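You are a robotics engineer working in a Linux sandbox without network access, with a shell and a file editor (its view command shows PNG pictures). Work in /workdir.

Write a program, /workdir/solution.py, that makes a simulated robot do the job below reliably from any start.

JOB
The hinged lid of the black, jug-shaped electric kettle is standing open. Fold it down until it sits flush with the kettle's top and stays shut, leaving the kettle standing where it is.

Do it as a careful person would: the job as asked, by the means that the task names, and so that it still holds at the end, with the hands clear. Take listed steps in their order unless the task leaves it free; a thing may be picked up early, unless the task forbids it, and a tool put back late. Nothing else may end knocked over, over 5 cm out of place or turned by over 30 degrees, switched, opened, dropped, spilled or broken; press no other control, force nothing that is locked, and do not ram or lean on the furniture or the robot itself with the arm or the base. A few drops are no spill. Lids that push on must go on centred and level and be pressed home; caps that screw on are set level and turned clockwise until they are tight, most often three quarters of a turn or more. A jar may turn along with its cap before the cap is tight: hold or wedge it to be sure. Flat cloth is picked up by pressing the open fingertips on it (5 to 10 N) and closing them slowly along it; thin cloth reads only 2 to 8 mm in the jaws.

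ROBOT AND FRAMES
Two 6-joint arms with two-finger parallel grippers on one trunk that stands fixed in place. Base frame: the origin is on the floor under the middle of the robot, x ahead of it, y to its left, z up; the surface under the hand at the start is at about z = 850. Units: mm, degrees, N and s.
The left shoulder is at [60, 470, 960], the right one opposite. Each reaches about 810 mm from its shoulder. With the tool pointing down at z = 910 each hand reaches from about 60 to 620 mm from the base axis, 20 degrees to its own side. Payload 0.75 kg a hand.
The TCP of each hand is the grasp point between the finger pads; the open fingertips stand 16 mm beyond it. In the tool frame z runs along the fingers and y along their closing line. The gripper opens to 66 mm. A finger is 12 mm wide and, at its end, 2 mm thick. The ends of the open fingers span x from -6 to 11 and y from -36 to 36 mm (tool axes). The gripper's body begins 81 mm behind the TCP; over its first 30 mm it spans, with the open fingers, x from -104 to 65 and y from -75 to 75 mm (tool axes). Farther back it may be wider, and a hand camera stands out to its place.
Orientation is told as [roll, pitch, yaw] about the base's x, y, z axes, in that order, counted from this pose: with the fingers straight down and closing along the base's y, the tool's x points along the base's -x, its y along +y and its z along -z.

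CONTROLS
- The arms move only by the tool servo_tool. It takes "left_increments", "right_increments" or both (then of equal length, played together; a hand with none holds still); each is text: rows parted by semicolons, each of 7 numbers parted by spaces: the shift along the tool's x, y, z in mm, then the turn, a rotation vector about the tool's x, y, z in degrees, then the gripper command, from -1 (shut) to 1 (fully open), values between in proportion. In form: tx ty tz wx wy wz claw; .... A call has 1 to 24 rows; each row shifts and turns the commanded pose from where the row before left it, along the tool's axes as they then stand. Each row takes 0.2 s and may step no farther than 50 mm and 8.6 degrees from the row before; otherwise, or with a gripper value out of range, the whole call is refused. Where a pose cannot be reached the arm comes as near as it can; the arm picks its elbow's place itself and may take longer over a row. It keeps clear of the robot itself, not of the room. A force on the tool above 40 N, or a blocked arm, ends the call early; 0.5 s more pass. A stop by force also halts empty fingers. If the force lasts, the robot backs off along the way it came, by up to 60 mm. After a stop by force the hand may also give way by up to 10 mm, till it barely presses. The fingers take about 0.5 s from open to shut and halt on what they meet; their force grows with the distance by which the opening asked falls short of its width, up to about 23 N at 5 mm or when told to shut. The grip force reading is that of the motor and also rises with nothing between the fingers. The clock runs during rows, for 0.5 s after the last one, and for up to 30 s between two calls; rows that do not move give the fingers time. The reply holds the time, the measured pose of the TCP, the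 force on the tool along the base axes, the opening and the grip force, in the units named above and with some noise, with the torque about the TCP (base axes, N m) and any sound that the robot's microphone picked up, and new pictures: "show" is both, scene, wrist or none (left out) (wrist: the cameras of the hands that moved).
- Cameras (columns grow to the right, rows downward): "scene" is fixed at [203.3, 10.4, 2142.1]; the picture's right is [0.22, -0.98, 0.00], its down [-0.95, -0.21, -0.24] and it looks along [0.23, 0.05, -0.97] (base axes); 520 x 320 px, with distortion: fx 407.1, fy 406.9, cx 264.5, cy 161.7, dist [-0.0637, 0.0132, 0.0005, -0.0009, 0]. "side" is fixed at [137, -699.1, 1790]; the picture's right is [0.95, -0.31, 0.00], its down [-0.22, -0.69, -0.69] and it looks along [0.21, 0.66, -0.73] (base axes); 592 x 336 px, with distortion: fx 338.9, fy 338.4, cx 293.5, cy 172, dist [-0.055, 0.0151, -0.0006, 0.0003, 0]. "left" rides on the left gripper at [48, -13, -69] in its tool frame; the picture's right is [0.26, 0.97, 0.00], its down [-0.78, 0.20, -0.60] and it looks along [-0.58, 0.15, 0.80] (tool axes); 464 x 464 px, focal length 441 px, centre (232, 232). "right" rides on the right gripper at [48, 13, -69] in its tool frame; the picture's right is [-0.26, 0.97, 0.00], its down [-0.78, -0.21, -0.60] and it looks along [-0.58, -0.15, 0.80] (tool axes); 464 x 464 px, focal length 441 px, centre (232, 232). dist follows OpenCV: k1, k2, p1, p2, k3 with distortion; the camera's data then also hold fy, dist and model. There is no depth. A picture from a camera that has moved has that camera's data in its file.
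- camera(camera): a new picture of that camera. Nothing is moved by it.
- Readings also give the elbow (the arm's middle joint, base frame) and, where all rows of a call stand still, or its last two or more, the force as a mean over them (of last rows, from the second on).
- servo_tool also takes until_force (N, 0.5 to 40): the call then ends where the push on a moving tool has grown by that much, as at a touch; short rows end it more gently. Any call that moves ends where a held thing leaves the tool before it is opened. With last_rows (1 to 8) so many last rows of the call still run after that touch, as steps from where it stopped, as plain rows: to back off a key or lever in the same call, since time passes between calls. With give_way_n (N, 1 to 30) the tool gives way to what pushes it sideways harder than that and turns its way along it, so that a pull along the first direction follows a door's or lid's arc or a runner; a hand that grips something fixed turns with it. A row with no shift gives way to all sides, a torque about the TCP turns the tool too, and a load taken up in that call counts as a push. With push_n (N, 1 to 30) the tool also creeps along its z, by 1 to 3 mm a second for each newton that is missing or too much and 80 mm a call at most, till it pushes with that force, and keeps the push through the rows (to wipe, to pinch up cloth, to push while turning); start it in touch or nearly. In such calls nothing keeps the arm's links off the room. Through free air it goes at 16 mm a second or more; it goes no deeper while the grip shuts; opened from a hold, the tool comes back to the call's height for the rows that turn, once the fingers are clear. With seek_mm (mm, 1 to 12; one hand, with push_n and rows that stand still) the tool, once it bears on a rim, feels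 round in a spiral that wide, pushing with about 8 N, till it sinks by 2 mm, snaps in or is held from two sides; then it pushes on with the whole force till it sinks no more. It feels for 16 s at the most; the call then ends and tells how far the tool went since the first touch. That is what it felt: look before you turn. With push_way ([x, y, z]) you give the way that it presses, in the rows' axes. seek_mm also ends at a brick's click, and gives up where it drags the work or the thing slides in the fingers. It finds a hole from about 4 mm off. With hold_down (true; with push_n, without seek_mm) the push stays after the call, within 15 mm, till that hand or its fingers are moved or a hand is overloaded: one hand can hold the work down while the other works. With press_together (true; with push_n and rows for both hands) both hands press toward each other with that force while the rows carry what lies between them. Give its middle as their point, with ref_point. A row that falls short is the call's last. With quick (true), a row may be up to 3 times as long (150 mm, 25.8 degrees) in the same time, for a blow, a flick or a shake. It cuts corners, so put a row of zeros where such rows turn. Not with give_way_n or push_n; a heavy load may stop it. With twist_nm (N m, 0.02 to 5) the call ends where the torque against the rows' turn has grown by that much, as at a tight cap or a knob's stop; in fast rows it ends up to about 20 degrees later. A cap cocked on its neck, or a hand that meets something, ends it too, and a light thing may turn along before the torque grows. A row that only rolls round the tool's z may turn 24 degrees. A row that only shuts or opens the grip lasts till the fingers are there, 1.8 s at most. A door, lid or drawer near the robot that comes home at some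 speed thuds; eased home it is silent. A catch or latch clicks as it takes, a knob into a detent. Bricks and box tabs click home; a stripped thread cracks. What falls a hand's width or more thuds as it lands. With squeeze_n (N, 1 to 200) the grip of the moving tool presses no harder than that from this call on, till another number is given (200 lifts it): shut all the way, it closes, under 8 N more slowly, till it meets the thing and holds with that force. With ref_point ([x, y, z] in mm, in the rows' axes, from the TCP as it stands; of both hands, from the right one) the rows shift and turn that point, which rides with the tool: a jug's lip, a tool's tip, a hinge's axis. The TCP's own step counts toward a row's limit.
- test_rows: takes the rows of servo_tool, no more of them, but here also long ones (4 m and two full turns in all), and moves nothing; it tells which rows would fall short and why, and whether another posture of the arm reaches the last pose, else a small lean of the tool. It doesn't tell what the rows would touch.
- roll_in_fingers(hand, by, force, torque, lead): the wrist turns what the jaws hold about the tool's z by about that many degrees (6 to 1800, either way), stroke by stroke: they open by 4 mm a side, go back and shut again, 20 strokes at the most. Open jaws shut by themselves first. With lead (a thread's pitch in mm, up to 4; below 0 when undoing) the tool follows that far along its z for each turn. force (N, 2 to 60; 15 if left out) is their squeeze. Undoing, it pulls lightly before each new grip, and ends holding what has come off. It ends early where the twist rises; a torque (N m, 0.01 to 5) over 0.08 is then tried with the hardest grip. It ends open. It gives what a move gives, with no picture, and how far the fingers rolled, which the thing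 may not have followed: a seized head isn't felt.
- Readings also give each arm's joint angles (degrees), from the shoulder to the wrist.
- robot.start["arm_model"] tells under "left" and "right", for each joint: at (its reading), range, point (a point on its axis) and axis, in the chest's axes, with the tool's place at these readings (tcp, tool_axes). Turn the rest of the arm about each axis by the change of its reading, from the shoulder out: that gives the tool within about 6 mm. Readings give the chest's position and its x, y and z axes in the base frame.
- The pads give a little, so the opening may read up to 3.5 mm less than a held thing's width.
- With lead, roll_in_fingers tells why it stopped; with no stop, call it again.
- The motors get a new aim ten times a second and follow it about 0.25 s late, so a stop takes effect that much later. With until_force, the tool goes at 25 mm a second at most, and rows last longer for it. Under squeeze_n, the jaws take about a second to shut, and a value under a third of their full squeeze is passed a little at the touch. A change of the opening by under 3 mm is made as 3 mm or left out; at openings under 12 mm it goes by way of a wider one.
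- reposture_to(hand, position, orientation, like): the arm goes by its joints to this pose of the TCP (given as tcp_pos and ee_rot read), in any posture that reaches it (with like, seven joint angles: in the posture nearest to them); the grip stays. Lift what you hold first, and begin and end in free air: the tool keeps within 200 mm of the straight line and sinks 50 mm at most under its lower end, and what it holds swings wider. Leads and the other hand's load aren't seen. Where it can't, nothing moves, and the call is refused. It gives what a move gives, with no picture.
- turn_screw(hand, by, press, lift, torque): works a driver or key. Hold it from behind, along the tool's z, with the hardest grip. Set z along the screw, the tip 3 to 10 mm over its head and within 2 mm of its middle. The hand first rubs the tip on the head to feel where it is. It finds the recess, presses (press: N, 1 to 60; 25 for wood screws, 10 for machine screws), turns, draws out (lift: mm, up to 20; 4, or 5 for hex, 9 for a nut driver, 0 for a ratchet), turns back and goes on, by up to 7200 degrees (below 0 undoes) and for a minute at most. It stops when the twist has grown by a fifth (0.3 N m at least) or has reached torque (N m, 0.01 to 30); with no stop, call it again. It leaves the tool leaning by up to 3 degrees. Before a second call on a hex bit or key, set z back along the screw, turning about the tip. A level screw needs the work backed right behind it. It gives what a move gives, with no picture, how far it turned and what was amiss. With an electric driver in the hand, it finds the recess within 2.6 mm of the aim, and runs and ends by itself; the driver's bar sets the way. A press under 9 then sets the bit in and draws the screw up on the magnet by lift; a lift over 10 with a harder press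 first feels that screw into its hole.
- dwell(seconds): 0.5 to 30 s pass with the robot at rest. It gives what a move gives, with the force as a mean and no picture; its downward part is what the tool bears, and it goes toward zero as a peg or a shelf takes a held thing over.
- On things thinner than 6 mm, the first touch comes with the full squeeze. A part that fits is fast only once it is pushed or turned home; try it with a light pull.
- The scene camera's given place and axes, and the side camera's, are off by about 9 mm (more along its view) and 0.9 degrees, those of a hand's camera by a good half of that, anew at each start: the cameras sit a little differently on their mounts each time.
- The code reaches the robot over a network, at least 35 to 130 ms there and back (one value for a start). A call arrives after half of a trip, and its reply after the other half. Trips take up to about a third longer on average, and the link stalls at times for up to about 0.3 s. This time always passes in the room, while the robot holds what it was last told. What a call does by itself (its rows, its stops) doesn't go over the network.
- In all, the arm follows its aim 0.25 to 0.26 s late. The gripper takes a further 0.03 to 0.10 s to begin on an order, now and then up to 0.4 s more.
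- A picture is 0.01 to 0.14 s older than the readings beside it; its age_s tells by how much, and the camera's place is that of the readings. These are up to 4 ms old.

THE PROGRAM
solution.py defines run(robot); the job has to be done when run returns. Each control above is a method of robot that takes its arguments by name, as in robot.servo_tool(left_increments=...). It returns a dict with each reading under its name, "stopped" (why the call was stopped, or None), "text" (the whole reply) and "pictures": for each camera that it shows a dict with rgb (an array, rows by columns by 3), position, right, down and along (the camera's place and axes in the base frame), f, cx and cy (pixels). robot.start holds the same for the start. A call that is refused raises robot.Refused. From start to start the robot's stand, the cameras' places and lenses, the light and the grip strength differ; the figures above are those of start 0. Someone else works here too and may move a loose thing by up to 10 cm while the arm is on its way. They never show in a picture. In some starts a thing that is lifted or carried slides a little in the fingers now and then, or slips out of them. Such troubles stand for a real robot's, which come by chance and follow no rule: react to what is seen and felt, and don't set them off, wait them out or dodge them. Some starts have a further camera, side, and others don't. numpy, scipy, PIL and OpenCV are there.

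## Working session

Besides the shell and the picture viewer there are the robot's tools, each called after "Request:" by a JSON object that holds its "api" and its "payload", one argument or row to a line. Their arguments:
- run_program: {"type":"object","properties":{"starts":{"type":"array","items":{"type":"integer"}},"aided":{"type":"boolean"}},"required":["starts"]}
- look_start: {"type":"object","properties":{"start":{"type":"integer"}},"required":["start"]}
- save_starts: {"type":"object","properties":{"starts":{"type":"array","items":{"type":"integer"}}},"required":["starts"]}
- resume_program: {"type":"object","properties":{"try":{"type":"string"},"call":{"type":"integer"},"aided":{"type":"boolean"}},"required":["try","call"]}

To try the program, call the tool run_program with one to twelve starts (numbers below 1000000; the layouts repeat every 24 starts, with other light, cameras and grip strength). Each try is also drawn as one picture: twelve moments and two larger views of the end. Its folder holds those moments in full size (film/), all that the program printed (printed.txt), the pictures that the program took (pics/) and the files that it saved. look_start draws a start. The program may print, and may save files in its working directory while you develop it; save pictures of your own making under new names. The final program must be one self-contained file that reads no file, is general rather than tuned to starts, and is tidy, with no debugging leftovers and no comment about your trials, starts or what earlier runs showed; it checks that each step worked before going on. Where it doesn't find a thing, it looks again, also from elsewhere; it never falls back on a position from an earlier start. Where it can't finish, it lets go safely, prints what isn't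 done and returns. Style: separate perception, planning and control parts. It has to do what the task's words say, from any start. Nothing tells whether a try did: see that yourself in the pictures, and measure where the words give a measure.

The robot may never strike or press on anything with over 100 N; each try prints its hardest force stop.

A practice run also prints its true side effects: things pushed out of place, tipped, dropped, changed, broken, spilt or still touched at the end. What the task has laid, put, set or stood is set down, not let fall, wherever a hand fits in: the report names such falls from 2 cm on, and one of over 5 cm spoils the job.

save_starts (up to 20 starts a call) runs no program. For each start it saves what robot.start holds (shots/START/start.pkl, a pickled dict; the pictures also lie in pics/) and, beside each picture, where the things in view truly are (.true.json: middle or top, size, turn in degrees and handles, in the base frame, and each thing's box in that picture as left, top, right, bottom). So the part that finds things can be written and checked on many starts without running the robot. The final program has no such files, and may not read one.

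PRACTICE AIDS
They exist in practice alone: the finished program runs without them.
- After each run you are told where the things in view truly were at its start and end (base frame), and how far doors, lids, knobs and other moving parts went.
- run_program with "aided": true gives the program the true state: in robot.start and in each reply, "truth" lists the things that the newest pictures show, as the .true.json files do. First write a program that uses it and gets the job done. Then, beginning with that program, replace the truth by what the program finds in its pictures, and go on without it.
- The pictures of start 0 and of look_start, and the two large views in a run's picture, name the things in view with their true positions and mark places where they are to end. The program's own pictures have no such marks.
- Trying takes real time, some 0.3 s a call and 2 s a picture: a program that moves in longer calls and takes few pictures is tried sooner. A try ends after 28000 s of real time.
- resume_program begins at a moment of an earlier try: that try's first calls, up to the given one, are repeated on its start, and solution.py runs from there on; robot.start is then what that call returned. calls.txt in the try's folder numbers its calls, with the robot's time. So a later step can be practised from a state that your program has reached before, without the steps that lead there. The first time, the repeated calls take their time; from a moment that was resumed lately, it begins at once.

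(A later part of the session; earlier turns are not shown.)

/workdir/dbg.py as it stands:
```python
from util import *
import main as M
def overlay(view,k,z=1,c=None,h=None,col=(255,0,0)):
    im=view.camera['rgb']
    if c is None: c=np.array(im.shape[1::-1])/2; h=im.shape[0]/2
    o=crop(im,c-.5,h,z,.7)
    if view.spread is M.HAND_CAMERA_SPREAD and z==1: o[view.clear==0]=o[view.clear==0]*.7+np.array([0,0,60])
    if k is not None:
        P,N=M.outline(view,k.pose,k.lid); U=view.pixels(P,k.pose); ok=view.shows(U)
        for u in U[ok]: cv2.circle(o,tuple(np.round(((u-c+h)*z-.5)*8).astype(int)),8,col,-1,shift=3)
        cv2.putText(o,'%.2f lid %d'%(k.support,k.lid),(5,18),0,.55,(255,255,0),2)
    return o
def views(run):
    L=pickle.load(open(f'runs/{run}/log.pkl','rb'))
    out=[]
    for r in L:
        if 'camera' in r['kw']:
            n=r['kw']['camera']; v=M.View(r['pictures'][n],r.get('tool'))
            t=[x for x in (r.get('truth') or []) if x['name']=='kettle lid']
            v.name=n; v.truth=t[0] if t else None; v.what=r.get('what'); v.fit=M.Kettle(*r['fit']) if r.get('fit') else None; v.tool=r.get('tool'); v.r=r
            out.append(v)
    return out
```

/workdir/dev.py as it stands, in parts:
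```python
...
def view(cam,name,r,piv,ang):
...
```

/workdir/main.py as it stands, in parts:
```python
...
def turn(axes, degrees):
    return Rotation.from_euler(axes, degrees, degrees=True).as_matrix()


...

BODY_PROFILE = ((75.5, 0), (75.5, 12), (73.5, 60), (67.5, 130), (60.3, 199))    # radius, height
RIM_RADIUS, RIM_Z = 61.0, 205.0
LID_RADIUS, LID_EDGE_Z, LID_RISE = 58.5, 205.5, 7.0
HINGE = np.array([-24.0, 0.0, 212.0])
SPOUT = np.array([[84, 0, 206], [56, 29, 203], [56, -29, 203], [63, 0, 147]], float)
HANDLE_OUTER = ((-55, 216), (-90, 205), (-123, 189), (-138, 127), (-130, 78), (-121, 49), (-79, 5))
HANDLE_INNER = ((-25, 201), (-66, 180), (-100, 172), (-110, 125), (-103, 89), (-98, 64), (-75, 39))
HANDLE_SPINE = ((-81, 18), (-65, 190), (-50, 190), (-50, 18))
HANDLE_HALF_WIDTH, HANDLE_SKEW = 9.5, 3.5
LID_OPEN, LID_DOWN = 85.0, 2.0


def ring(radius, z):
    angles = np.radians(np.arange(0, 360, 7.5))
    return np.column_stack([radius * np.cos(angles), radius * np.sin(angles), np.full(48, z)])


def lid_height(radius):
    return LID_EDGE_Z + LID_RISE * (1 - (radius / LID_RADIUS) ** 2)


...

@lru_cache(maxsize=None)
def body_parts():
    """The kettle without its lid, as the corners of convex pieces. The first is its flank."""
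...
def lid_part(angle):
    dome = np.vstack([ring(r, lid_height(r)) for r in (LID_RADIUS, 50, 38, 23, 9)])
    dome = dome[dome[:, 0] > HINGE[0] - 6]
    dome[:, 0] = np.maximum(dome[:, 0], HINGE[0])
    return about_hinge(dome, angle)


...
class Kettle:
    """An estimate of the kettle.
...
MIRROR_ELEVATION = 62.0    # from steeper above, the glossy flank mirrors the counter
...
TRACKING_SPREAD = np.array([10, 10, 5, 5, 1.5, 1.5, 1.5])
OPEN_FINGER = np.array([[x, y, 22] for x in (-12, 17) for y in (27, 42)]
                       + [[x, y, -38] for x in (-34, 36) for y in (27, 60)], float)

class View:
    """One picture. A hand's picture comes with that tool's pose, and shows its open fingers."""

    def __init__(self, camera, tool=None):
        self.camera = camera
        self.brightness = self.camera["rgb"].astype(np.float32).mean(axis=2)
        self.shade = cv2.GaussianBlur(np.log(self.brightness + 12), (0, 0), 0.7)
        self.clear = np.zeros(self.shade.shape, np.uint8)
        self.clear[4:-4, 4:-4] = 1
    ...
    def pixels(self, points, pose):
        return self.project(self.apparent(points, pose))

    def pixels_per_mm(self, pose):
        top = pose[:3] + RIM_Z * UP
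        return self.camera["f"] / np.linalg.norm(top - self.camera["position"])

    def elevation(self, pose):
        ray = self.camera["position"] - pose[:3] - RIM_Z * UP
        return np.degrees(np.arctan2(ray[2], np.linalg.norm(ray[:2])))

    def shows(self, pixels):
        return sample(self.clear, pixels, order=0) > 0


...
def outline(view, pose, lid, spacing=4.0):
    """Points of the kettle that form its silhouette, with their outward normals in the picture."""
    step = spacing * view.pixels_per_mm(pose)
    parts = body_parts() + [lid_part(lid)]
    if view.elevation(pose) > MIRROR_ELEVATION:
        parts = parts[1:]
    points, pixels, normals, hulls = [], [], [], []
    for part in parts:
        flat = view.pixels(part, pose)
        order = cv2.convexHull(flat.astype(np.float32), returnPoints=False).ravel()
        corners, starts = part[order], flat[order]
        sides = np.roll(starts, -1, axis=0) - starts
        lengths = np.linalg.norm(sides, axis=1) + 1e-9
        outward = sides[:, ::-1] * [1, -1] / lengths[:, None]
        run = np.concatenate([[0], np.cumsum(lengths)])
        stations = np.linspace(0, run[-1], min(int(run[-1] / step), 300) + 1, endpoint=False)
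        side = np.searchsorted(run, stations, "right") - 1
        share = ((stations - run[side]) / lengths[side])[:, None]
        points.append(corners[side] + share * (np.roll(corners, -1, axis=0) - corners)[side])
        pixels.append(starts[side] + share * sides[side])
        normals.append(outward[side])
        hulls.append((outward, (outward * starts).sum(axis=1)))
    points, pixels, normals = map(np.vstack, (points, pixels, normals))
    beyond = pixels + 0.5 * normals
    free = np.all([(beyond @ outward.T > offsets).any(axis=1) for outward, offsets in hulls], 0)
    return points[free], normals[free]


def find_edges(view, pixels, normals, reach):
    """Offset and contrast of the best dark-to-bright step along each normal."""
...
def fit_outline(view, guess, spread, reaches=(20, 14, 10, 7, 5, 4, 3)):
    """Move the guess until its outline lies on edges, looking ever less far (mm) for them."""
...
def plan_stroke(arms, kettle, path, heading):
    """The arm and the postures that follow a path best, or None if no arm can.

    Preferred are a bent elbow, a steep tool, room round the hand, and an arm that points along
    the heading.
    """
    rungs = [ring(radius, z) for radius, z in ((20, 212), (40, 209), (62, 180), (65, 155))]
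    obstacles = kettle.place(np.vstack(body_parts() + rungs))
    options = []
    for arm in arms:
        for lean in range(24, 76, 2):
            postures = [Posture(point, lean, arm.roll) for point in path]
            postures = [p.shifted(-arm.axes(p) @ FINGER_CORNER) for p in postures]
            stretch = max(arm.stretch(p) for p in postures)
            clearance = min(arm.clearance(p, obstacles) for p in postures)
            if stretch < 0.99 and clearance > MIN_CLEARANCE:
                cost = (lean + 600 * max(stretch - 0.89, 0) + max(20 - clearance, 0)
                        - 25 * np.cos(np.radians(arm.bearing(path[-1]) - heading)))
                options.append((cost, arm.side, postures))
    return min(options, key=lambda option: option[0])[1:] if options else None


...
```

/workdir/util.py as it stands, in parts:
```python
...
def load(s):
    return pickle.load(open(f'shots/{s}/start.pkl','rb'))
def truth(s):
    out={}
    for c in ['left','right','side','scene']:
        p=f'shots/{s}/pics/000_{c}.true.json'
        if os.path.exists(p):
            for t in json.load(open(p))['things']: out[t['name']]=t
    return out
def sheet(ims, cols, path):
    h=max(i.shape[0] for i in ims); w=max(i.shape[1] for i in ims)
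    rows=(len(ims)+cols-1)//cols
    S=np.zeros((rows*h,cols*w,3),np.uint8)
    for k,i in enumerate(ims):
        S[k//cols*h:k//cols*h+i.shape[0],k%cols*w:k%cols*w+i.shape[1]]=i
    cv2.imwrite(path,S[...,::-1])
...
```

Request:
{"api": "run_program", "payload": {
  "starts": [3,4,5,6,7,8],
  "aided": true
}}

```text
start 3: the program ran to its end; ended at 72 s after 37 calls; force stops 0; side effects: none; picture: runs/010_start3/film.png
truly, at the start (base frame, mm): kettle lid middle [520.0, 33.0, 1092.0], turned to 84.8 degrees (shut 0.0, open 85.0); oven glove middle [411.0, 511.0, 864.0], turned -82.0 degrees; kettle cord middle [592.0, 453.0, 860.0]; kettle plug middle [540.0, 788.0, 980.0], turned 0.0 degrees; hob minus key middle [612.0, -435.0, 856.0], slid to -0.0 (shut 0.0, open 2.0); hob power key middle [612.0, -515.0, 856.0], slid to -0.0 (shut 0.0, open 2.0)
truly, at the end (base frame, mm): kettle lid middle [520.0, 58.0, 1053.0], turned to -0.0 degrees (shut 0.0, open 85.0); oven glove middle [411.0, 511.0, 864.0], turned -82.0 degrees; kettle cord middle [592.0, 453.0, 860.0]; kettle plug middle [540.0, 788.0, 980.0], turned 0.0 degrees; hob minus key middle [612.0, -435.0, 856.0], slid to -0.0 (shut 0.0, open 2.0); hob power key middle [612.0, -515.0, 856.0], slid to -0.0 (shut 0.0, open 2.0)
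truly, parts that move: kettle lid turns from 0 (shut) to 85 (open) degrees: 84.8 at the start, -0 to 84.8 on the way, -0 at the end; hob minus key slides from 0 (shut) to 2 (open) mm: -0 at the start, -0 to -0 on the way, -0 at the end; hob power key slides from 0 (shut) to 2 (open) mm: -0 at the start, -0 to -0 on the way, -0 at the end; kettle switch turns from 0 (shut) to 12 (open) degrees: 0 at the start, 0 to 0 on the way, 0 at the end; rice cooker lid catch turns from 0 (shut) to 22 (open) degrees: -0 at the start, -0 to -0 on the way, -0 at the end; cook key slides from 0 (shut) to 2 (open) mm: -0 at the start, -0 to -0 on the way, -0 at the end; left ring key slides from 0 (shut) to 2 (open) mm: -0 at the start, -0 to -0 on the way, -0 at the end
search scene ([526.4, 58.9, 849.3, 89.5, -0.0, -0.0, -0.0], 45.0, 0.89) true ([520.0, 25.0, 1059.0], 84.8)
search right ([527.4, 51.2, 851.1, 89.2, -1.3, -3.4, 0.1], 85.0, 0.79) true ([520.0, 25.0, 1059.0], 84.8)
search right ([524.3, 51.6, 850.9, 89.3, -1.4, -3.2, -0.0], 85.0, 0.69) true ([520.0, 25.0, 1059.0], 84.8)
search right ([524.6, 51.1, 851.4, 89.4, -1.5, -3.3, -0.0], 2.0, 0.73) true ([520.0, 25.0, 1059.0], 2.7)
search left ([523.5, 38.5, 847.8, 88.9, -1.6, 2.0, 0.4], 2.0, 0.78) true ([520.0, 25.0, 1059.0], 2.7)
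search left None true ([520.0, 25.0, 1059.0], 2.7)
track left ([521.1, 45.1, 847.6, 87.9, 0.1, 0.0, 0.2], 2.0, 0.74) true ([520.0, 25.0, 1059.0], 2.7)
  58s left rows 1 tip [ 522.   88. 1061.] F [ 5. -5. 20.] click 
search left None true ([520.0, 25.0, 1059.0], -0.0)
Done: the kettle's lid is shut.

start 4: the program ran to its end; ended at 75 s after 38 calls; force stops 0; side effects: none; picture: runs/010_start4/film.png
truly, at the start (base frame, mm): kettle lid middle [570.0, -17.0, 1092.0], turned to 84.8 degrees (shut 0.0, open 85.0); oven glove middle [461.0, 461.0, 864.0], turned -82.0 degrees; kettle plug middle [590.0, 738.0, 980.0], turned 0.0 degrees
truly, at the end (base frame, mm): kettle lid middle [570.0, 8.0, 1053.0], turned to -0.0 degrees (shut 0.0, open 85.0); oven glove middle [461.0, 461.0, 864.0], turned -82.0 degrees; kettle plug middle [590.0, 738.0, 980.0], turned 0.0 degrees
truly, parts that move: kettle lid turns from 0 (shut) to 85 (open) degrees: 84.8 at the start, -0 to 84.8 on the way, -0 at the end; kettle switch turns from 0 (shut) to 12 (open) degrees: 0 at the start, 0 to 0 on the way, 0 at the end; rice cooker lid catch turns from 0 (shut) to 22 (open) degrees: -0 at the start, -0 to -0 on the way, -0 at the end; left ring key slides from 0 (shut) to 2 (open) mm: -0 at the start, -0 to -0 on the way, -0 at the end
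search scene ([580.4, -5.9, 864.8, 89.7, -0.0, -0.0, -0.0], 45.0, 0.92) true ([570.0, -25.0, 1059.0], 84.8)
search right ([560.7, 7.1, 855.8, 91.0, 4.7, 5.5, -0.5], 85.0, 0.78) true ([570.0, -25.0, 1059.0], 84.8)
search right ([556.9, 8.7, 855.9, 91.7, 4.8, 5.9, -0.2], 85.0, 0.68) true ([570.0, -25.0, 1059.0], 84.8)
search right ([557.5, 8.1, 856.7, 91.7, 4.5, 5.8, -0.5], 2.0, 0.71) true ([570.0, -25.0, 1059.0], 2.7)
search left ([569.6, -7.7, 855.5, 111.3, -0.8, 0.2, 0.1], 2.0, 0.61) true ([570.0, -25.0, 1059.0], 2.7)
search left None true ([570.0, -25.0, 1059.0], 2.7)
track left ([569.7, -3.5, 854.2, 89.4, 0.5, -0.4, 0.1], 2.0, 0.7) true ([570.0, -25.0, 1059.0], 2.7)
  60s left rows 1 tip [ 574.   41. 1059.] F [10. -8. 18.] click 
search left None true ([570.0, -25.0, 1059.0], -0.0)
Done: the kettle's lid is shut.

start 5: the program ran to its end; ended at 78 s after 39 calls; force stops 0; side effects: none; picture: runs/010_start5/film.png
truly, at the start (base frame, mm): kettle lid middle [520.0, -17.0, 1092.0], turned to 84.8 degrees (shut 0.0, open 85.0); oven glove middle [411.0, 461.0, 864.0], turned -82.0 degrees; kettle plug middle [540.0, 738.0, 980.0], turned 0.0 degrees; kettle cord middle [592.0, 403.0, 860.0]; hob minus key middle [612.0, -485.0, 856.0], slid to -0.0 (shut 0.0, open 2.0); hob power key middle [612.0, -565.0, 856.0], slid to -0.0 (shut 0.0, open 2.0); left ring key middle [612.0, -360.0, 856.0], slid to -0.0 (shut 0.0, open 2.0)
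truly, at the end (base frame, mm): kettle lid middle [520.0, 8.0, 1053.0], turned to -0.0 degrees (shut 0.0, open 85.0); oven glove middle [411.0, 461.0, 864.0], turned -82.0 degrees; kettle plug middle [540.0, 738.0, 980.0], turned 0.0 degrees; kettle cord middle [592.0, 403.0, 860.0]; hob minus key middle [612.0, -485.0, 856.0], slid to -0.0 (shut 0.0, open 2.0); hob power key middle [612.0, -565.0, 856.0], slid to -0.0 (shut 0.0, open 2.0); left ring key middle [612.0, -360.0, 856.0], slid to -0.0 (shut 0.0, open 2.0)
truly, parts that move: kettle lid turns from 0 (shut) to 85 (open) degrees: 84.8 at the start, -0 to 84.8 on the way, -0 at the end; hob minus key slides from 0 (shut) to 2 (open) mm: -0 at the start, -0 to -0 on the way, -0 at the end; hob power key slides from 0 (shut) to 2 (open) mm: -0 at the start, -0 to -0 on the way, -0 at the end; left ring key slides from 0 (shut) to 2 (open) mm: -0 at the start, -0 to -0 on the way, -0 at the end; kettle switch turns from 0 (shut) to 12 (open) degrees: 0 at the start, 0 to 0 on the way, 0 at the end; rice cooker lid catch turns from 0 (shut) to 22 (open) degrees: -0 at the start, -0 to -0 on the way, -0 at the end
search scene ([523.1, 2.1, 850.4, 89.0, -0.0, -0.0, -0.0], 85.0, 0.92) true ([520.0, -25.0, 1059.0], 84.8)
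search right ([528.6, -1.6, 841.1, 89.1, -0.7, -3.5, 0.1], 85.0, 0.76) true ([520.0, -25.0, 1059.0], 84.8)
search right ([526.9, -1.5, 840.6, 89.4, -0.8, -3.3, 0.3], 85.0, 0.7) true ([520.0, -25.0, 1059.0], 84.8)
search right ([526.6, -3.6, 841.5, 89.2, -1.2, -3.3, 0.0], 2.0, 0.69) true ([520.0, -25.0, 1059.0], 2.7)
search left ([514.2, -11.6, 846.5, 89.7, -3.6, 3.6, 0.6], 2.0, 0.76) true ([520.0, -25.0, 1059.0], 2.7)
search left None true ([520.0, -25.0, 1059.0], 2.7)
track left ([515.5, -6.0, 843.4, 88.6, -1.3, 0.4, 0.2], 2.0, 0.74) true ([520.0, -25.0, 1059.0], 2.7)
  63s left rows 1 tip [ 526.   41. 1056.] F [10. -8. 21.] click 
search left None true ([520.0, -25.0, 1059.0], -0.0)
Done: the kettle's lid is shut.

start 6: the program ran to its end; ended at 72 s after 36 calls; force stops 0; side effects: none; picture: runs/010_start6/film.png
truly, at the start (base frame, mm): kettle lid middle [520.0, 33.0, 1092.0], turned to 84.8 degrees (shut 0.0, open 85.0); oven glove middle [411.0, 511.0, 864.0], turned -82.0 degrees; kettle cord middle [592.0, 453.0, 860.0]; kettle plug middle [540.0, 788.0, 980.0], turned 0.0 degrees; hob minus key middle [612.0, -435.0, 856.0], slid to -0.0 (shut 0.0, open 2.0); hob power key middle [612.0, -515.0, 856.0], slid to -0.0 (shut 0.0, open 2.0)
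truly, at the end (base frame, mm): kettle lid middle [520.0, 58.0, 1053.0], turned to -0.0 degrees (shut 0.0, open 85.0); oven glove middle [411.0, 511.0, 864.0], turned -82.0 degrees; kettle cord middle [592.0, 453.0, 860.0]; kettle plug middle [540.0, 788.0, 980.0], turned 0.0 degrees; hob minus key middle [612.0, -435.0, 856.0], slid to -0.0 (shut 0.0, open 2.0); hob power key middle [612.0, -515.0, 856.0], slid to -0.0 (shut 0.0, open 2.0)
truly, parts that move: kettle lid turns from 0 (shut) to 85 (open) degrees: 84.8 at the start, -0 to 84.8 on the way, -0 at the end; hob minus key slides from 0 (shut) to 2 (open) mm: -0 at the start, -0 to -0 on the way, -0 at the end; hob power key slides from 0 (shut) to 2 (open) mm: -0 at the start, -0 to -0 on the way, -0 at the end; kettle switch turns from 0 (shut) to 12 (open) degrees: 0 at the start, 0 to 0 on the way, 0 at the end; rice cooker lid catch turns from 0 (shut) to 22 (open) degrees: -0 at the start, -0 to -0 on the way, -0 at the end
search scene ([524.2, 54.2, 842.2, 89.7, -0.0, -0.0, -0.0], 45.0, 0.93) true ([520.0, 25.0, 1059.0], 84.8)
search right ([518.8, 56.5, 843.5, 91.0, 1.8, 2.0, 0.0], 85.0, 0.82) true ([520.0, 25.0, 1059.0], 84.8)
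search right ([513.9, 58.5, 843.1, 91.7, 2.0, 2.4, -0.0], 85.0, 0.67) true ([520.0, 25.0, 1059.0], 84.8)
search right ([514.1, 62.1, 844.5, 91.5, 3.0, 2.4, -0.0], 2.0, 0.67) true ([520.0, 25.0, 1059.0], 2.6)
search left ([533.4, 48.3, 837.1, 90.6, 0.0, -1.2, 0.0], 2.0, 0.74) true ([520.0, 25.0, 1059.0], 2.6)
search left None true ([520.0, 25.0, 1059.0], 2.6)
track left ([523.7, 52.9, 839.9, 90.8, -0.7, -0.3, -0.2], 2.0, 0.9) true ([520.0, 25.0, 1059.0], 2.6)
  58s left rows 1 tip [ 524.   89. 1057.] F [ 8. -6. 18.] click 
search left None true ([520.0, 25.0, 1059.0], -0.0)
Done: the kettle's lid is shut.

start 7: the program ran to its end; ended at 74 s after 38 calls; force stops 0; side effects: none; picture: runs/010_start7/film.png
truly, at the start (base frame, mm): kettle lid middle [570.0, -17.0, 1092.0], turned to 84.8 degrees (shut 0.0, open 85.0); oven glove middle [461.0, 461.0, 864.0], turned -82.0 degrees; kettle plug middle [590.0, 738.0, 980.0], turned 0.0 degrees
truly, at the end (base frame, mm): kettle lid middle [570.0, 8.0, 1053.0], turned to -0.0 degrees (shut 0.0, open 85.0); oven glove middle [461.0, 461.0, 864.0], turned -82.0 degrees; kettle plug middle [590.0, 738.0, 980.0], turned 0.0 degrees
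truly, parts that move: kettle lid turns from 0 (shut) to 85 (open) degrees: 84.8 at the start, -0 to 84.8 on the way, -0 at the end; kettle switch turns from 0 (shut) to 12 (open) degrees: 0 at the start, 0 to 0 on the way, 0 at the end; rice cooker lid catch turns from 0 (shut) to 22 (open) degrees: -0 at the start, -0 to -0 on the way, -0 at the end; left ring key slides from 0 (shut) to 2 (open) mm: -0 at the start, -0 to -0 on the way, -0 at the end
search scene ([566.2, 1.8, 857.4, 89.4, -0.0, -0.0, -0.0], 45.0, 0.94) true ([570.0, -25.0, 1059.0], 84.8)
search right ([565.1, 1.9, 858.2, 89.6, -4.2, -1.5, 0.5], 85.0, 0.78) true ([570.0, -25.0, 1059.0], 84.8)
search right ([565.4, 0.6, 857.4, 88.3, -4.2, -1.1, -0.5], 85.0, 0.72) true ([570.0, -25.0, 1059.0], 84.8)
search right ([565.5, 0.2, 858.3, 88.7, -4.3, -1.2, -0.1], 2.0, 0.71) true ([570.0, -25.0, 1059.0], 2.6)
search left ([577.1, 2.3, 837.8, 90.7, -1.5, -2.1, 0.1], 2.0, 0.71) true ([570.0, -25.0, 1059.0], 2.6)
search left None true ([570.0, -25.0, 1059.0], 2.6)
track left ([569.7, 5.5, 840.1, 90.5, -1.7, -1.3, -0.1], 2.0, 0.69) true ([570.0, -25.0, 1059.0], 2.6)
  59s left rows 1 tip [ 574.   41. 1054.] F [ 9. -6. 15.] click 
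search left None true ([570.0, -25.0, 1059.0], -0.0)
Done: the kettle's lid is shut.

start 8: the program ran to its end; ended at 70 s after 35 calls; force stops 0; side effects: none; picture: runs/010_start8/film.png
truly, at the start (base frame, mm): kettle lid middle [520.0, -17.0, 1092.0], turned to 84.8 degrees (shut 0.0, open 85.0); oven glove middle [411.0, 461.0, 864.0], turned -82.0 degrees; kettle plug middle [540.0, 738.0, 980.0], turned 0.0 degrees; kettle cord middle [592.0, 403.0, 860.0]; hob minus key middle [612.0, -485.0, 856.0], slid to -0.0 (shut 0.0, open 2.0); hob power key middle [612.0, -565.0, 856.0], slid to -0.0 (shut 0.0, open 2.0); left ring key middle [612.0, -360.0, 856.0], slid to -0.0 (shut 0.0, open 2.0)
truly, at the end (base frame, mm): kettle lid middle [520.0, 8.0, 1053.0], turned to -0.0 degrees (shut 0.0, open 85.0); oven glove middle [411.0, 461.0, 864.0], turned -82.0 degrees; kettle plug middle [540.0, 738.0, 980.0], turned 0.0 degrees; kettle cord middle [592.0, 403.0, 860.0]; hob minus key middle [612.0, -485.0, 856.0], slid to -0.0 (shut 0.0, open 2.0); hob power key middle [612.0, -565.0, 856.0], slid to -0.0 (shut 0.0, open 2.0); left ring key middle [612.0, -360.0, 856.0], slid to -0.0 (shut 0.0, open 2.0)
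truly, parts that move: kettle lid turns from 0 (shut) to 85 (open) degrees: 84.8 at the start, -0 to 84.8 on the way, -0 at the end; hob minus key slides from 0 (shut) to 2 (open) mm: -0 at the start, -0 to -0 on the way, -0 at the end; hob power key slides from 0 (shut) to 2 (open) mm: -0 at the start, -0 to -0 on the way, -0 at the end; left ring key slides from 0 (shut) to 2 (open) mm: -0 at the start, -0 to -0 on the way, -0 at the end; kettle switch turns from 0 (shut) to 12 (open) degrees: 0 at the start, 0 to 0 on the way, 0 at the end; rice cooker lid catch turns from 0 (shut) to 22 (open) degrees: -0 at the start, -0 to -0 on the way, -0 at the end; cook key slides from 0 (shut) to 2 (open) mm: -0 at the start, -0 to -0 on the way, -0 at the end
search scene ([515.0, -3.6, 856.8, 90.4, -0.0, -0.0, -0.0], 45.0, 0.95) true ([520.0, -25.0, 1059.0], 84.8)
search right ([527.1, -5.4, 843.9, 88.9, -6.1, -6.9, 1.0], 85.0, 0.75) true ([520.0, -25.0, 1059.0], 84.8)
search right ([526.9, -7.7, 843.0, 87.1, -6.1, -6.5, 0.2], 85.0, 0.7) true ([520.0, -25.0, 1059.0], 84.8)
search right ([527.5, -4.8, 843.7, 86.6, -5.3, -6.4, 0.2], 2.0, 0.72) true ([520.0, -25.0, 1059.0], 2.6)
search left ([514.1, -1.5, 857.5, 104.6, -1.1, 3.3, 0.3], 2.0, 0.69) true ([520.0, -25.0, 1059.0], 2.6)
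search left None true ([520.0, -25.0, 1059.0], 2.6)
track left ([517.1, -0.7, 856.3, 89.7, 0.9, 0.9, 0.1], 2.0, 0.83) true ([520.0, -25.0, 1059.0], 2.6)
  57s left rows 1 tip [ 524.   40. 1063.] F [11. -9. 15.] click 
search left None true ([520.0, -25.0, 1059.0], -0.0)
Done: the kettle's lid is shut.
```

```bash
cd /workdir && python - <<'E'
from dbg import *
ims=[]
for s in (3,5):
    V=[v for v in views(f'010_start{s}') if v.name=='right']
    for v in V[1:]:
        v.spread=None
        ims.append(overlay(v,v.fit,2,np.array([232,232.]),232))
sheet(ims,2,'v/a.png')
E
```

```text
(no output)
```

View /workdir/v/a.png

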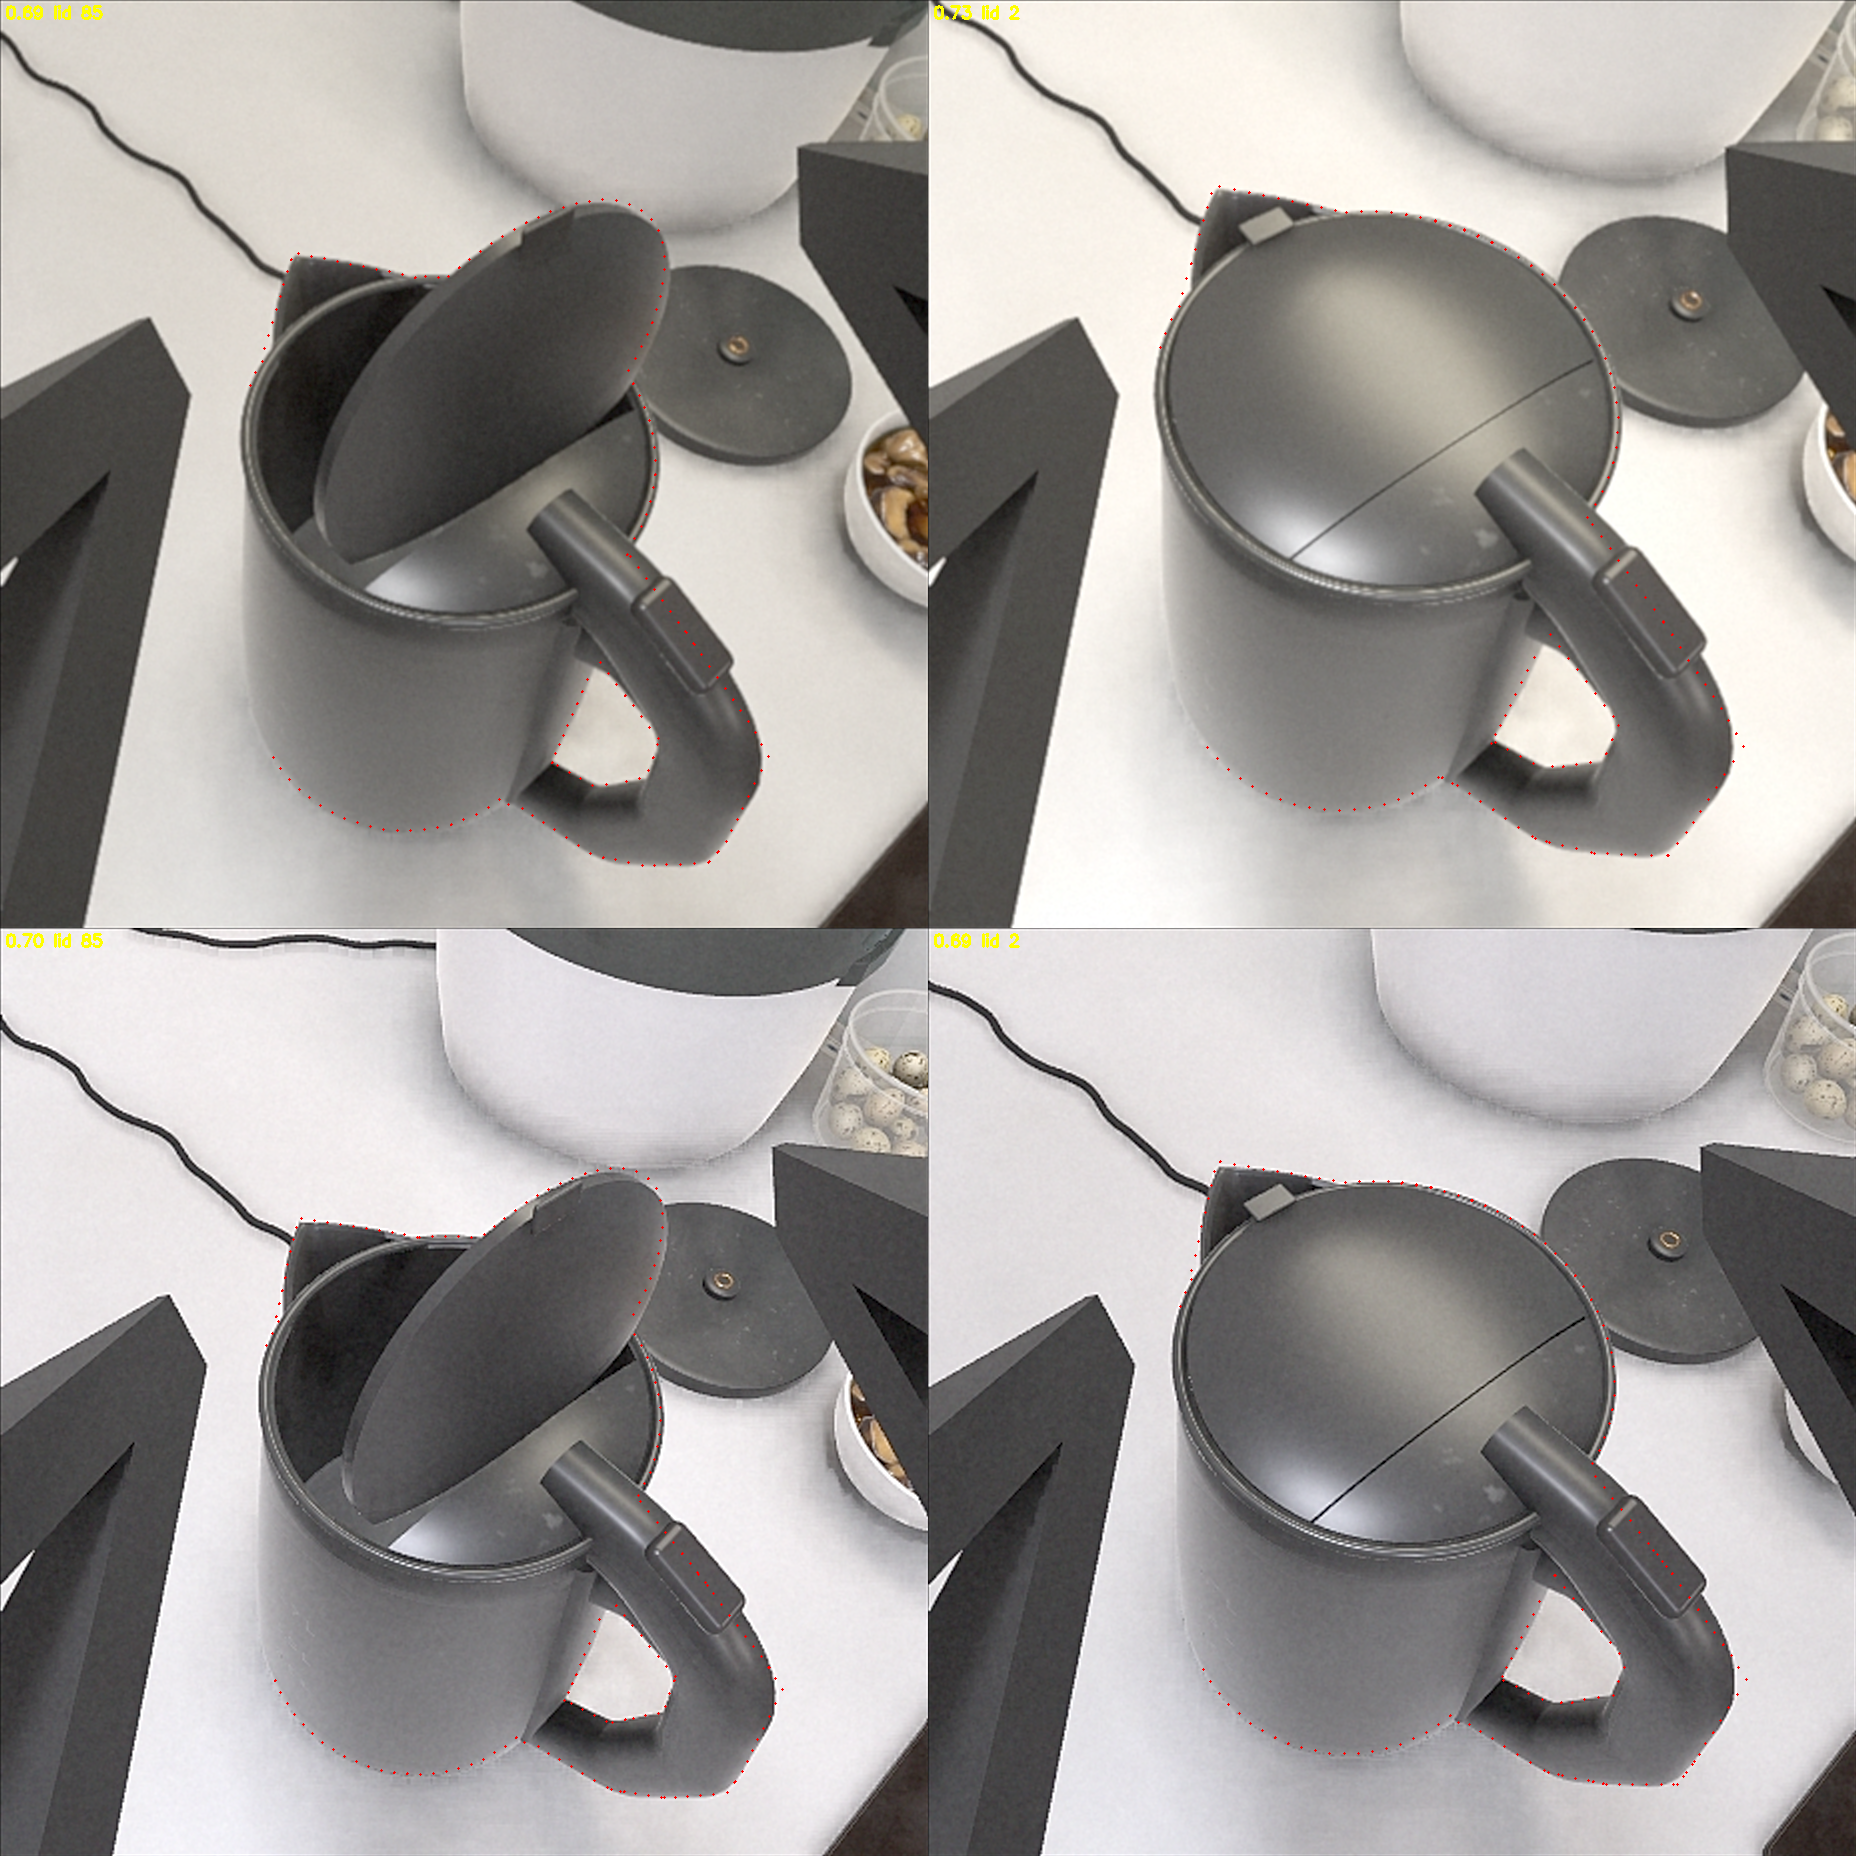

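```bash
cd /workdir && cat >> dbg.py <<'E'
RUNS=[f'009_start{s}' for s in range(3)]+[f'010_start{s}' for s in range(3,9)]
def allviews(runs=None):
    out=[]
    for r in runs or RUNS:
        for v in views(r):
            v.run=r
            if v.truth: v.true=np.array([v.truth['pivot'][0],v.truth['pivot'][1]+24,847,90,0,0,0.]); v.ang=v.truth['now']
            out.append(v)
    return out
E
python - <<'E'
from dbg import *
M.OPEN_FINGER=np.array([[x, y, 19] for x in (-9, 12) for y in (29.5, 39)]+ [[x, y, -38] for x in (-24, 28) for y in (29.5, 52)], float)
V=allviews()
ims=[]
for n in ('left','right'):
    W=[v for v in V if v.name==n]
    R=sorted(set(v.run for v in W))
    mx=np.array([np.max([v.brightness for v in W if v.run==r],0) for r in R])
    im=np.repeat(mx.mean(0)[...,None],3,2).astype(np.uint8).copy()
    for v in W[::len(W)//9]:
        c,_=cv2.findContours(v.clear,cv2.RETR_LIST,cv2.CHAIN_APPROX_NONE); cv2.drawContours(im,c,-1,(255,0,0),1)
    ims.append(im)
sheet(ims,2,'v/a.png')
E
```

```text
(no output)
```

View /workdir/v/a.png

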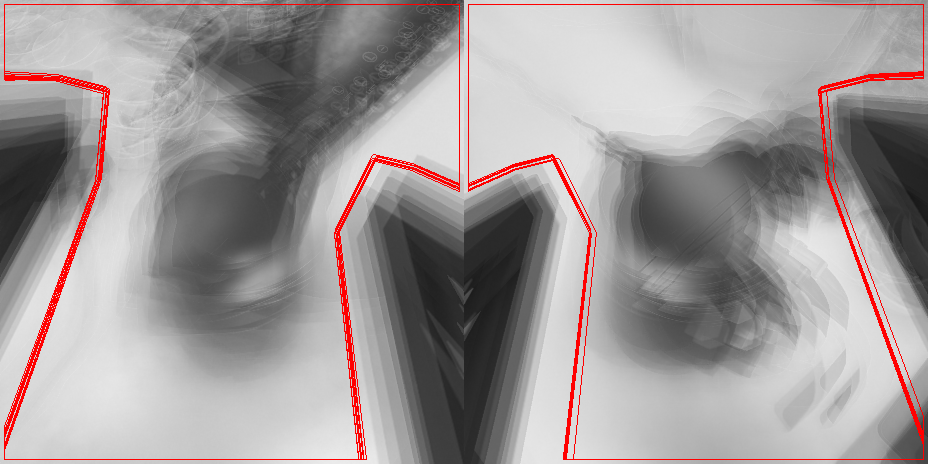

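```bash
cd /workdir && python - <<'E'
s=open('main.py').read()
old=s[s.index('OPEN_FINGER = '):s.index('class View')]
s=s.replace(old,'''OPEN_FINGER = np.array([[x, y, 19] for x in (-9, 12) for y in (29, 39)]
                       + [[x, y, -38] for x in (-24, 28) for y in (29, 52)], float)


''')
old=s[s.index('BODY_PROFILE = '):s.index('LID_OPEN, LID_DOWN =')]
s=s.replace(old,'''BODY_PROFILE = ((75.5, 0), (75.5, 12), (73.5, 60), (67.5, 130), (60.3, 199))    # radius, height
RIM_RADIUS, RIM_Z = 61.0, 205.0
LID_RADIUS, LID_EDGE_Z, LID_RISE = 58.5, 205.5, 7.0
HINGE = np.array([-24.0, 0.0, 212.0])
SPOUT_LIP = ((84, 0, 205), (70, 16, 204), (54, 28, 203))
SPOUT_FOOT = (63, 0, 147)
HANDLE_OUTER = ((-45, 217), (-92, 212), (-123, 189), (-138, 127), (-130, 78), (-121, 49), (-79, 5))
HANDLE_INNER = ((-45, 201), (-66, 180), (-100, 172), (-110, 125), (-103, 89), (-98, 64), (-75, 39))
HANDLE_SPINE = ((-81, 18), (-65, 190), (-50, 190), (-50, 18))
SWITCH = ((-68, 222), (-98, 217), (-98, 205), (-68, 205))
HANDLE_HALF_WIDTH, HANDLE_SKEW = 9.5, 3.5
''')
old=s[s.index('@lru_cache(maxsize=None)\ndef body_parts'):s.index('@lru_cache(maxsize=None)\ndef lid_part')]
s=s.replace(old,'''def slab(profile, half_width):
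    return np.array([[x, y, z] for x, z in profile for y in (-half_width, half_width)], float)


def spout_lip():
    return np.vstack([SPOUT_LIP, np.multiply(SPOUT_LIP[1:], [1, -1, 1])])


@lru_cache(maxsize=None)
def flank_parts():
    """The jug's wall and the spout's underside, as the corners of convex pieces."""
    return [np.vstack([ring(*level) for level in BODY_PROFILE]),
            np.vstack([spout_lip() - [2, 0, 3], SPOUT_FOOT])]


@lru_cache(maxsize=None)
def top_parts():
    """The rim, the fixed part of the top, the spout's lip and the handle, likewise."""
    dome = np.vstack([ring(r, lid_height(r)) for r in (LID_RADIUS, 45, 30)])
    octagon = [(t, s * w) for t, w in ((0, 0.5), (0.25, 1), (0.75, 1), (1, 0.5)) for s in (-1, 1)]
    sections = [np.array([[xo + t * (xi - xo), w * HANDLE_HALF_WIDTH, zo + t * (zi - zo)]
                          for t, w in octagon])
                for (xo, zo), (xi, zi) in zip(HANDLE_OUTER, HANDLE_INNER)]
    handle = [np.vstack(pair) for pair in zip(sections, sections[1:])]
    handle += [slab(HANDLE_SPINE, 12), slab(SWITCH, 7)]
    return [np.vstack([ring(RIM_RADIUS, RIM_Z - 3), ring(RIM_RADIUS, RIM_Z)]),
            dome[dome[:, 0] <= HINGE[0]], spout_lip(),
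            *(piece @ turn("z", HANDLE_SKEW).T for piece in handle)]


''')
s=s.replace('''    parts = body_parts() + [lid_part(lid)]
    if view.elevation(pose) > MIRROR_ELEVATION:
        parts = parts[1:]
''','''    parts = top_parts() + [lid_part(lid)]
    if view.elevation(pose) < MIRROR_ELEVATION:
        parts += flank_parts()
''').replace("np.vstack(body_parts() + rungs)","np.vstack(top_parts() + rungs)")
open('main.py','w').write(s)
E
cat > ba2.py <<'E'
from dbg import *
import sys
V=[v for v in allviews() if v.name!='scene' and v.truth]
for s in os.listdir('shots'):
    d=load(s); l=truth(s)['kettle lid']
    for n in ('side','scene'):
        v=M.View(d['pictures'][n]); v.name=n; v.true=np.array([l['pivot'][0],l['pivot'][1]+24,847,90,0,0,0.]); v.ang=84.8; v.what='search'; v.fit=None; V.append(v)
names=['BODY_PROFILE','RIM_RADIUS','LID_RADIUS','LID_EDGE_Z','LID_RISE','SPOUT_LIP','SPOUT_FOOT','HANDLE_OUTER','HANDLE_INNER','HANDLE_SPINE','SWITCH','HANDLE_HALF_WIDTH','HANDLE_SKEW']
G={n:np.array(getattr(M,n),float) for n in names}
keys=[(n,i) for n in names for i in np.ndindex(G[n].shape) if not (n=='BODY_PROFILE' and i[1]==1) and not (n=='SPOUT_LIP' and i==(0,1)) and not (n=='SPOUT_FOOT' and i==(1,))]
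def setg(G):
    for n in G: setattr(M,n,G[n] if G[n].ndim else float(G[n]))
    M.top_parts.cache_clear(); M.flank_parts.cache_clear(); M.lid_part.cache_clear()
def parts(v): return M.top_parts()+[M.lid_part(v.ang)]+([] if v.name=='scene' else M.flank_parts())
def sd(v,P,pose,E,H):
    out=[]
    for p,o in zip(P,H):
        f=v.pixels(p[o],pose); s=np.roll(f,-1,0)-f; L=np.linalg.norm(s,axis=1); n=s[:,::-1]*[1,-1]/(L[:,None]+1e-9)
        d=E@n.T-(n*f).sum(1); d[:,L<.3]=-1e9
        out.append(d.max(1))
    return np.min(out,0)
g0={n:G[n].copy() for n in G}
for v in V:
    M.MIRROR_ELEVATION=62 if v.name=='scene' else 99
    v.sig=np.array([8,8,8,1.5,4,4,2.]) if v.name in('left','right') else np.array([10,10,10,1.,.7,.7,.7])
    if v.name in('left','right'):
        if v.fit is None or abs(v.fit.pose[3]-90)>5: v.pose=last.copy()
        else: v.pose=v.fit.pose.copy()
        v.pose=M.fit_outline(v,M.Kettle(v.pose,v.ang),np.array([8,8,5,2,2,2,1.]),(12,8,5,4,3,3)).pose; last=v.pose
    else: v.pose=M.fit_outline(v,M.Kettle(v.true,v.ang),v.sig).pose
for it in range(10):
    setg(G); base={id(v):parts(v) for v in V}
    for v in V:
        M.MIRROR_ELEVATION=62 if v.name=='scene' else 99
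        X,N=M.outline(v,v.pose,v.ang,3.); U=v.pixels(X,v.pose); ok=v.shows(U); U,N=U[ok],N[ok]
        sc=v.pixels_per_mm(v.pose); v.reach=max((6 if it<3 else 3)*sc,2.5)
        off,c=M.find_edges(v,U,N,v.reach); v.E=U+N*off[:,None]; v.c=c
        v.H=[cv2.convexHull(v.pixels(p,v.pose).astype(np.float32),returnPoints=False).ravel() for p in base[id(v)]]
        v.res=sd(v,base[id(v)],v.pose,v.E,v.H)
        v.Js=np.stack([(sd(v,base[id(v)],v.pose+.01*d,v.E,v.H)-v.res)/.01 for d in np.eye(7)],1); v.Jg=[]
        v.q=np.mean((abs(v.res)<max(1.2*sc,1))&(c>.12))
    for n,i in keys:
        G2={k:G[k].copy() for k in G}; G2[n][i]+=.01; setg(G2)
        for v in V:
            P=parts(v); ch=[k for k,(a,b) in enumerate(zip(P,base[id(v)])) if not np.array_equal(a,b)]
            v.Jg.append((sd(v,P,v.pose,v.E,v.H)-v.res)/.01 if ch else 0*v.res)
    Hg=np.eye(len(keys))/2.**2; bg=np.array([G[n][i]-g0[n][i] for n,i in keys])/2.**2
    for v in V:
        Jg=np.array(v.Jg).T; Js=v.Js; r=v.res; wd=max(v.reach/3,.8)
        w=np.clip(v.c/.3,0,1)**2/(wd**2+r**2)/4
        Hs=Js.T@(Js*w[:,None])+np.diag(1/v.sig**2); bs=Js.T@(w*r)+(v.pose-v.true)/v.sig**2
        C=Jg.T@(Js*w[:,None]); Hi=np.linalg.inv(Hs); v.sol=(Hi,bs,C)
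        Hg+=Jg.T@(Jg*w[:,None])-C@Hi@C.T; bg+=Jg.T@(w*r)-C@Hi@bs
    d=-np.linalg.solve(Hg,bg)
    for (n,i),x in zip(keys,d): G[n][i]+=x
    for v in V: Hi,bs,C=v.sol; v.pose=v.pose-Hi@(bs+C.T@d)
    print(it,np.mean([v.q for v in V]).round(3),abs(d).max().round(2),flush=True)
setg(G)
for n in G: print(n,G[n].round(1).tolist())
for n in ('left','right','scene','side'):
    for w in ('search','track'):
        W=[v for v in V if v.name==n and v.what==w]
        if W: E=np.array([v.pose-v.true for v in W]); print(n,w,E.mean(0).round(1),E.std(0).round(1),np.mean([v.q for v in W]).round(2))
ims=[]
M.MIRROR_ELEVATION=99
for v in V[22:28]:
    v.spread=None; ims.append(overlay(v,M.Kettle(v.pose,v.ang,v.q),1.4,np.array([232,232.]),232))
sheet(ims,3,'v/a.png')
pickle.dump([v.pose for v in V],open('ba2.pkl','wb'))
E
time python ba2.py
```

```text
0 0.777 3.3
1 0.798 1.77
2 0.801 1.03
3 0.812 0.89
4 0.812 0.5
5 0.812 0.32
6 0.812 0.25
7 0.812 0.65
8 0.813 0.25
9 0.813 0.09
BODY_PROFILE [[75.0, 0.0], [74.4, 12.0], [72.2, 60.0], [66.5, 130.0], [58.7, 199.0]]
RIM_RADIUS 61.2
LID_RADIUS 57.7
LID_EDGE_Z 205.4
LID_RISE 7.5
SPOUT_LIP [[84.1, 0.0, 204.8], [71.4, 14.5, 204.7], [55.1, 27.4, 204.3]]
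SPOUT_FOOT [58.3, 0.0, 149.1]
HANDLE_OUTER [[-45.3, 218.4], [-94.0, 214.7], [-124.4, 182.0], [-136.2, 126.2], [-128.5, 78.7], [-121.1, 50.3], [-79.7, 3.6]]
HANDLE_INNER [[-45.1, 201.5], [-65.6, 178.3], [-98.2, 174.0], [-108.8, 124.5], [-102.3, 89.1], [-96.7, 65.0], [-73.3, 40.5]]
HANDLE_SPINE [[-79.0, 18.0], [-66.3, 190.6], [-50.5, 190.1], [-51.1, 18.3]]
SWITCH [[-69.1, 218.1], [-97.5, 210.2], [-97.6, 205.1], [-68.3, 205.0]]
HANDLE_HALF_WIDTH 9.8
HANDLE_SKEW 4.0
left search [ 1.1 -1.2  0.5 -0.  -0.6  0.3  0.1] [5.1 4.2 7.2 0.4 2.7 2.1 0.8] 0.54
left track [-0.7  0.1 -0.6 -0.1  0.2  1.1  0.2] [3.7 4.2 6.4 0.5 3.  1.7 0.9] 0.86
right search [-0.7  1.5  3.2 -0.3 -1.1 -1.3  0.4] [5.3 5.6 5.8 0.4 3.8 3.9 1.3] 0.84
scene search [ 1.7 -0.   0.3 -0.1 -0.   0.   0.1] [3.8 3.6 7.5 0.3 0.3 0.3 0.2] 0.9
side search [ 1.9  1.7 -1.5 -0.  -0.1  0.   0. ] [3.5 4.8 4.7 0.3 0.3 0.3 0.2] 0.92
real	2m45.527s
user	2m36.506s
sys	0m0.586s
```

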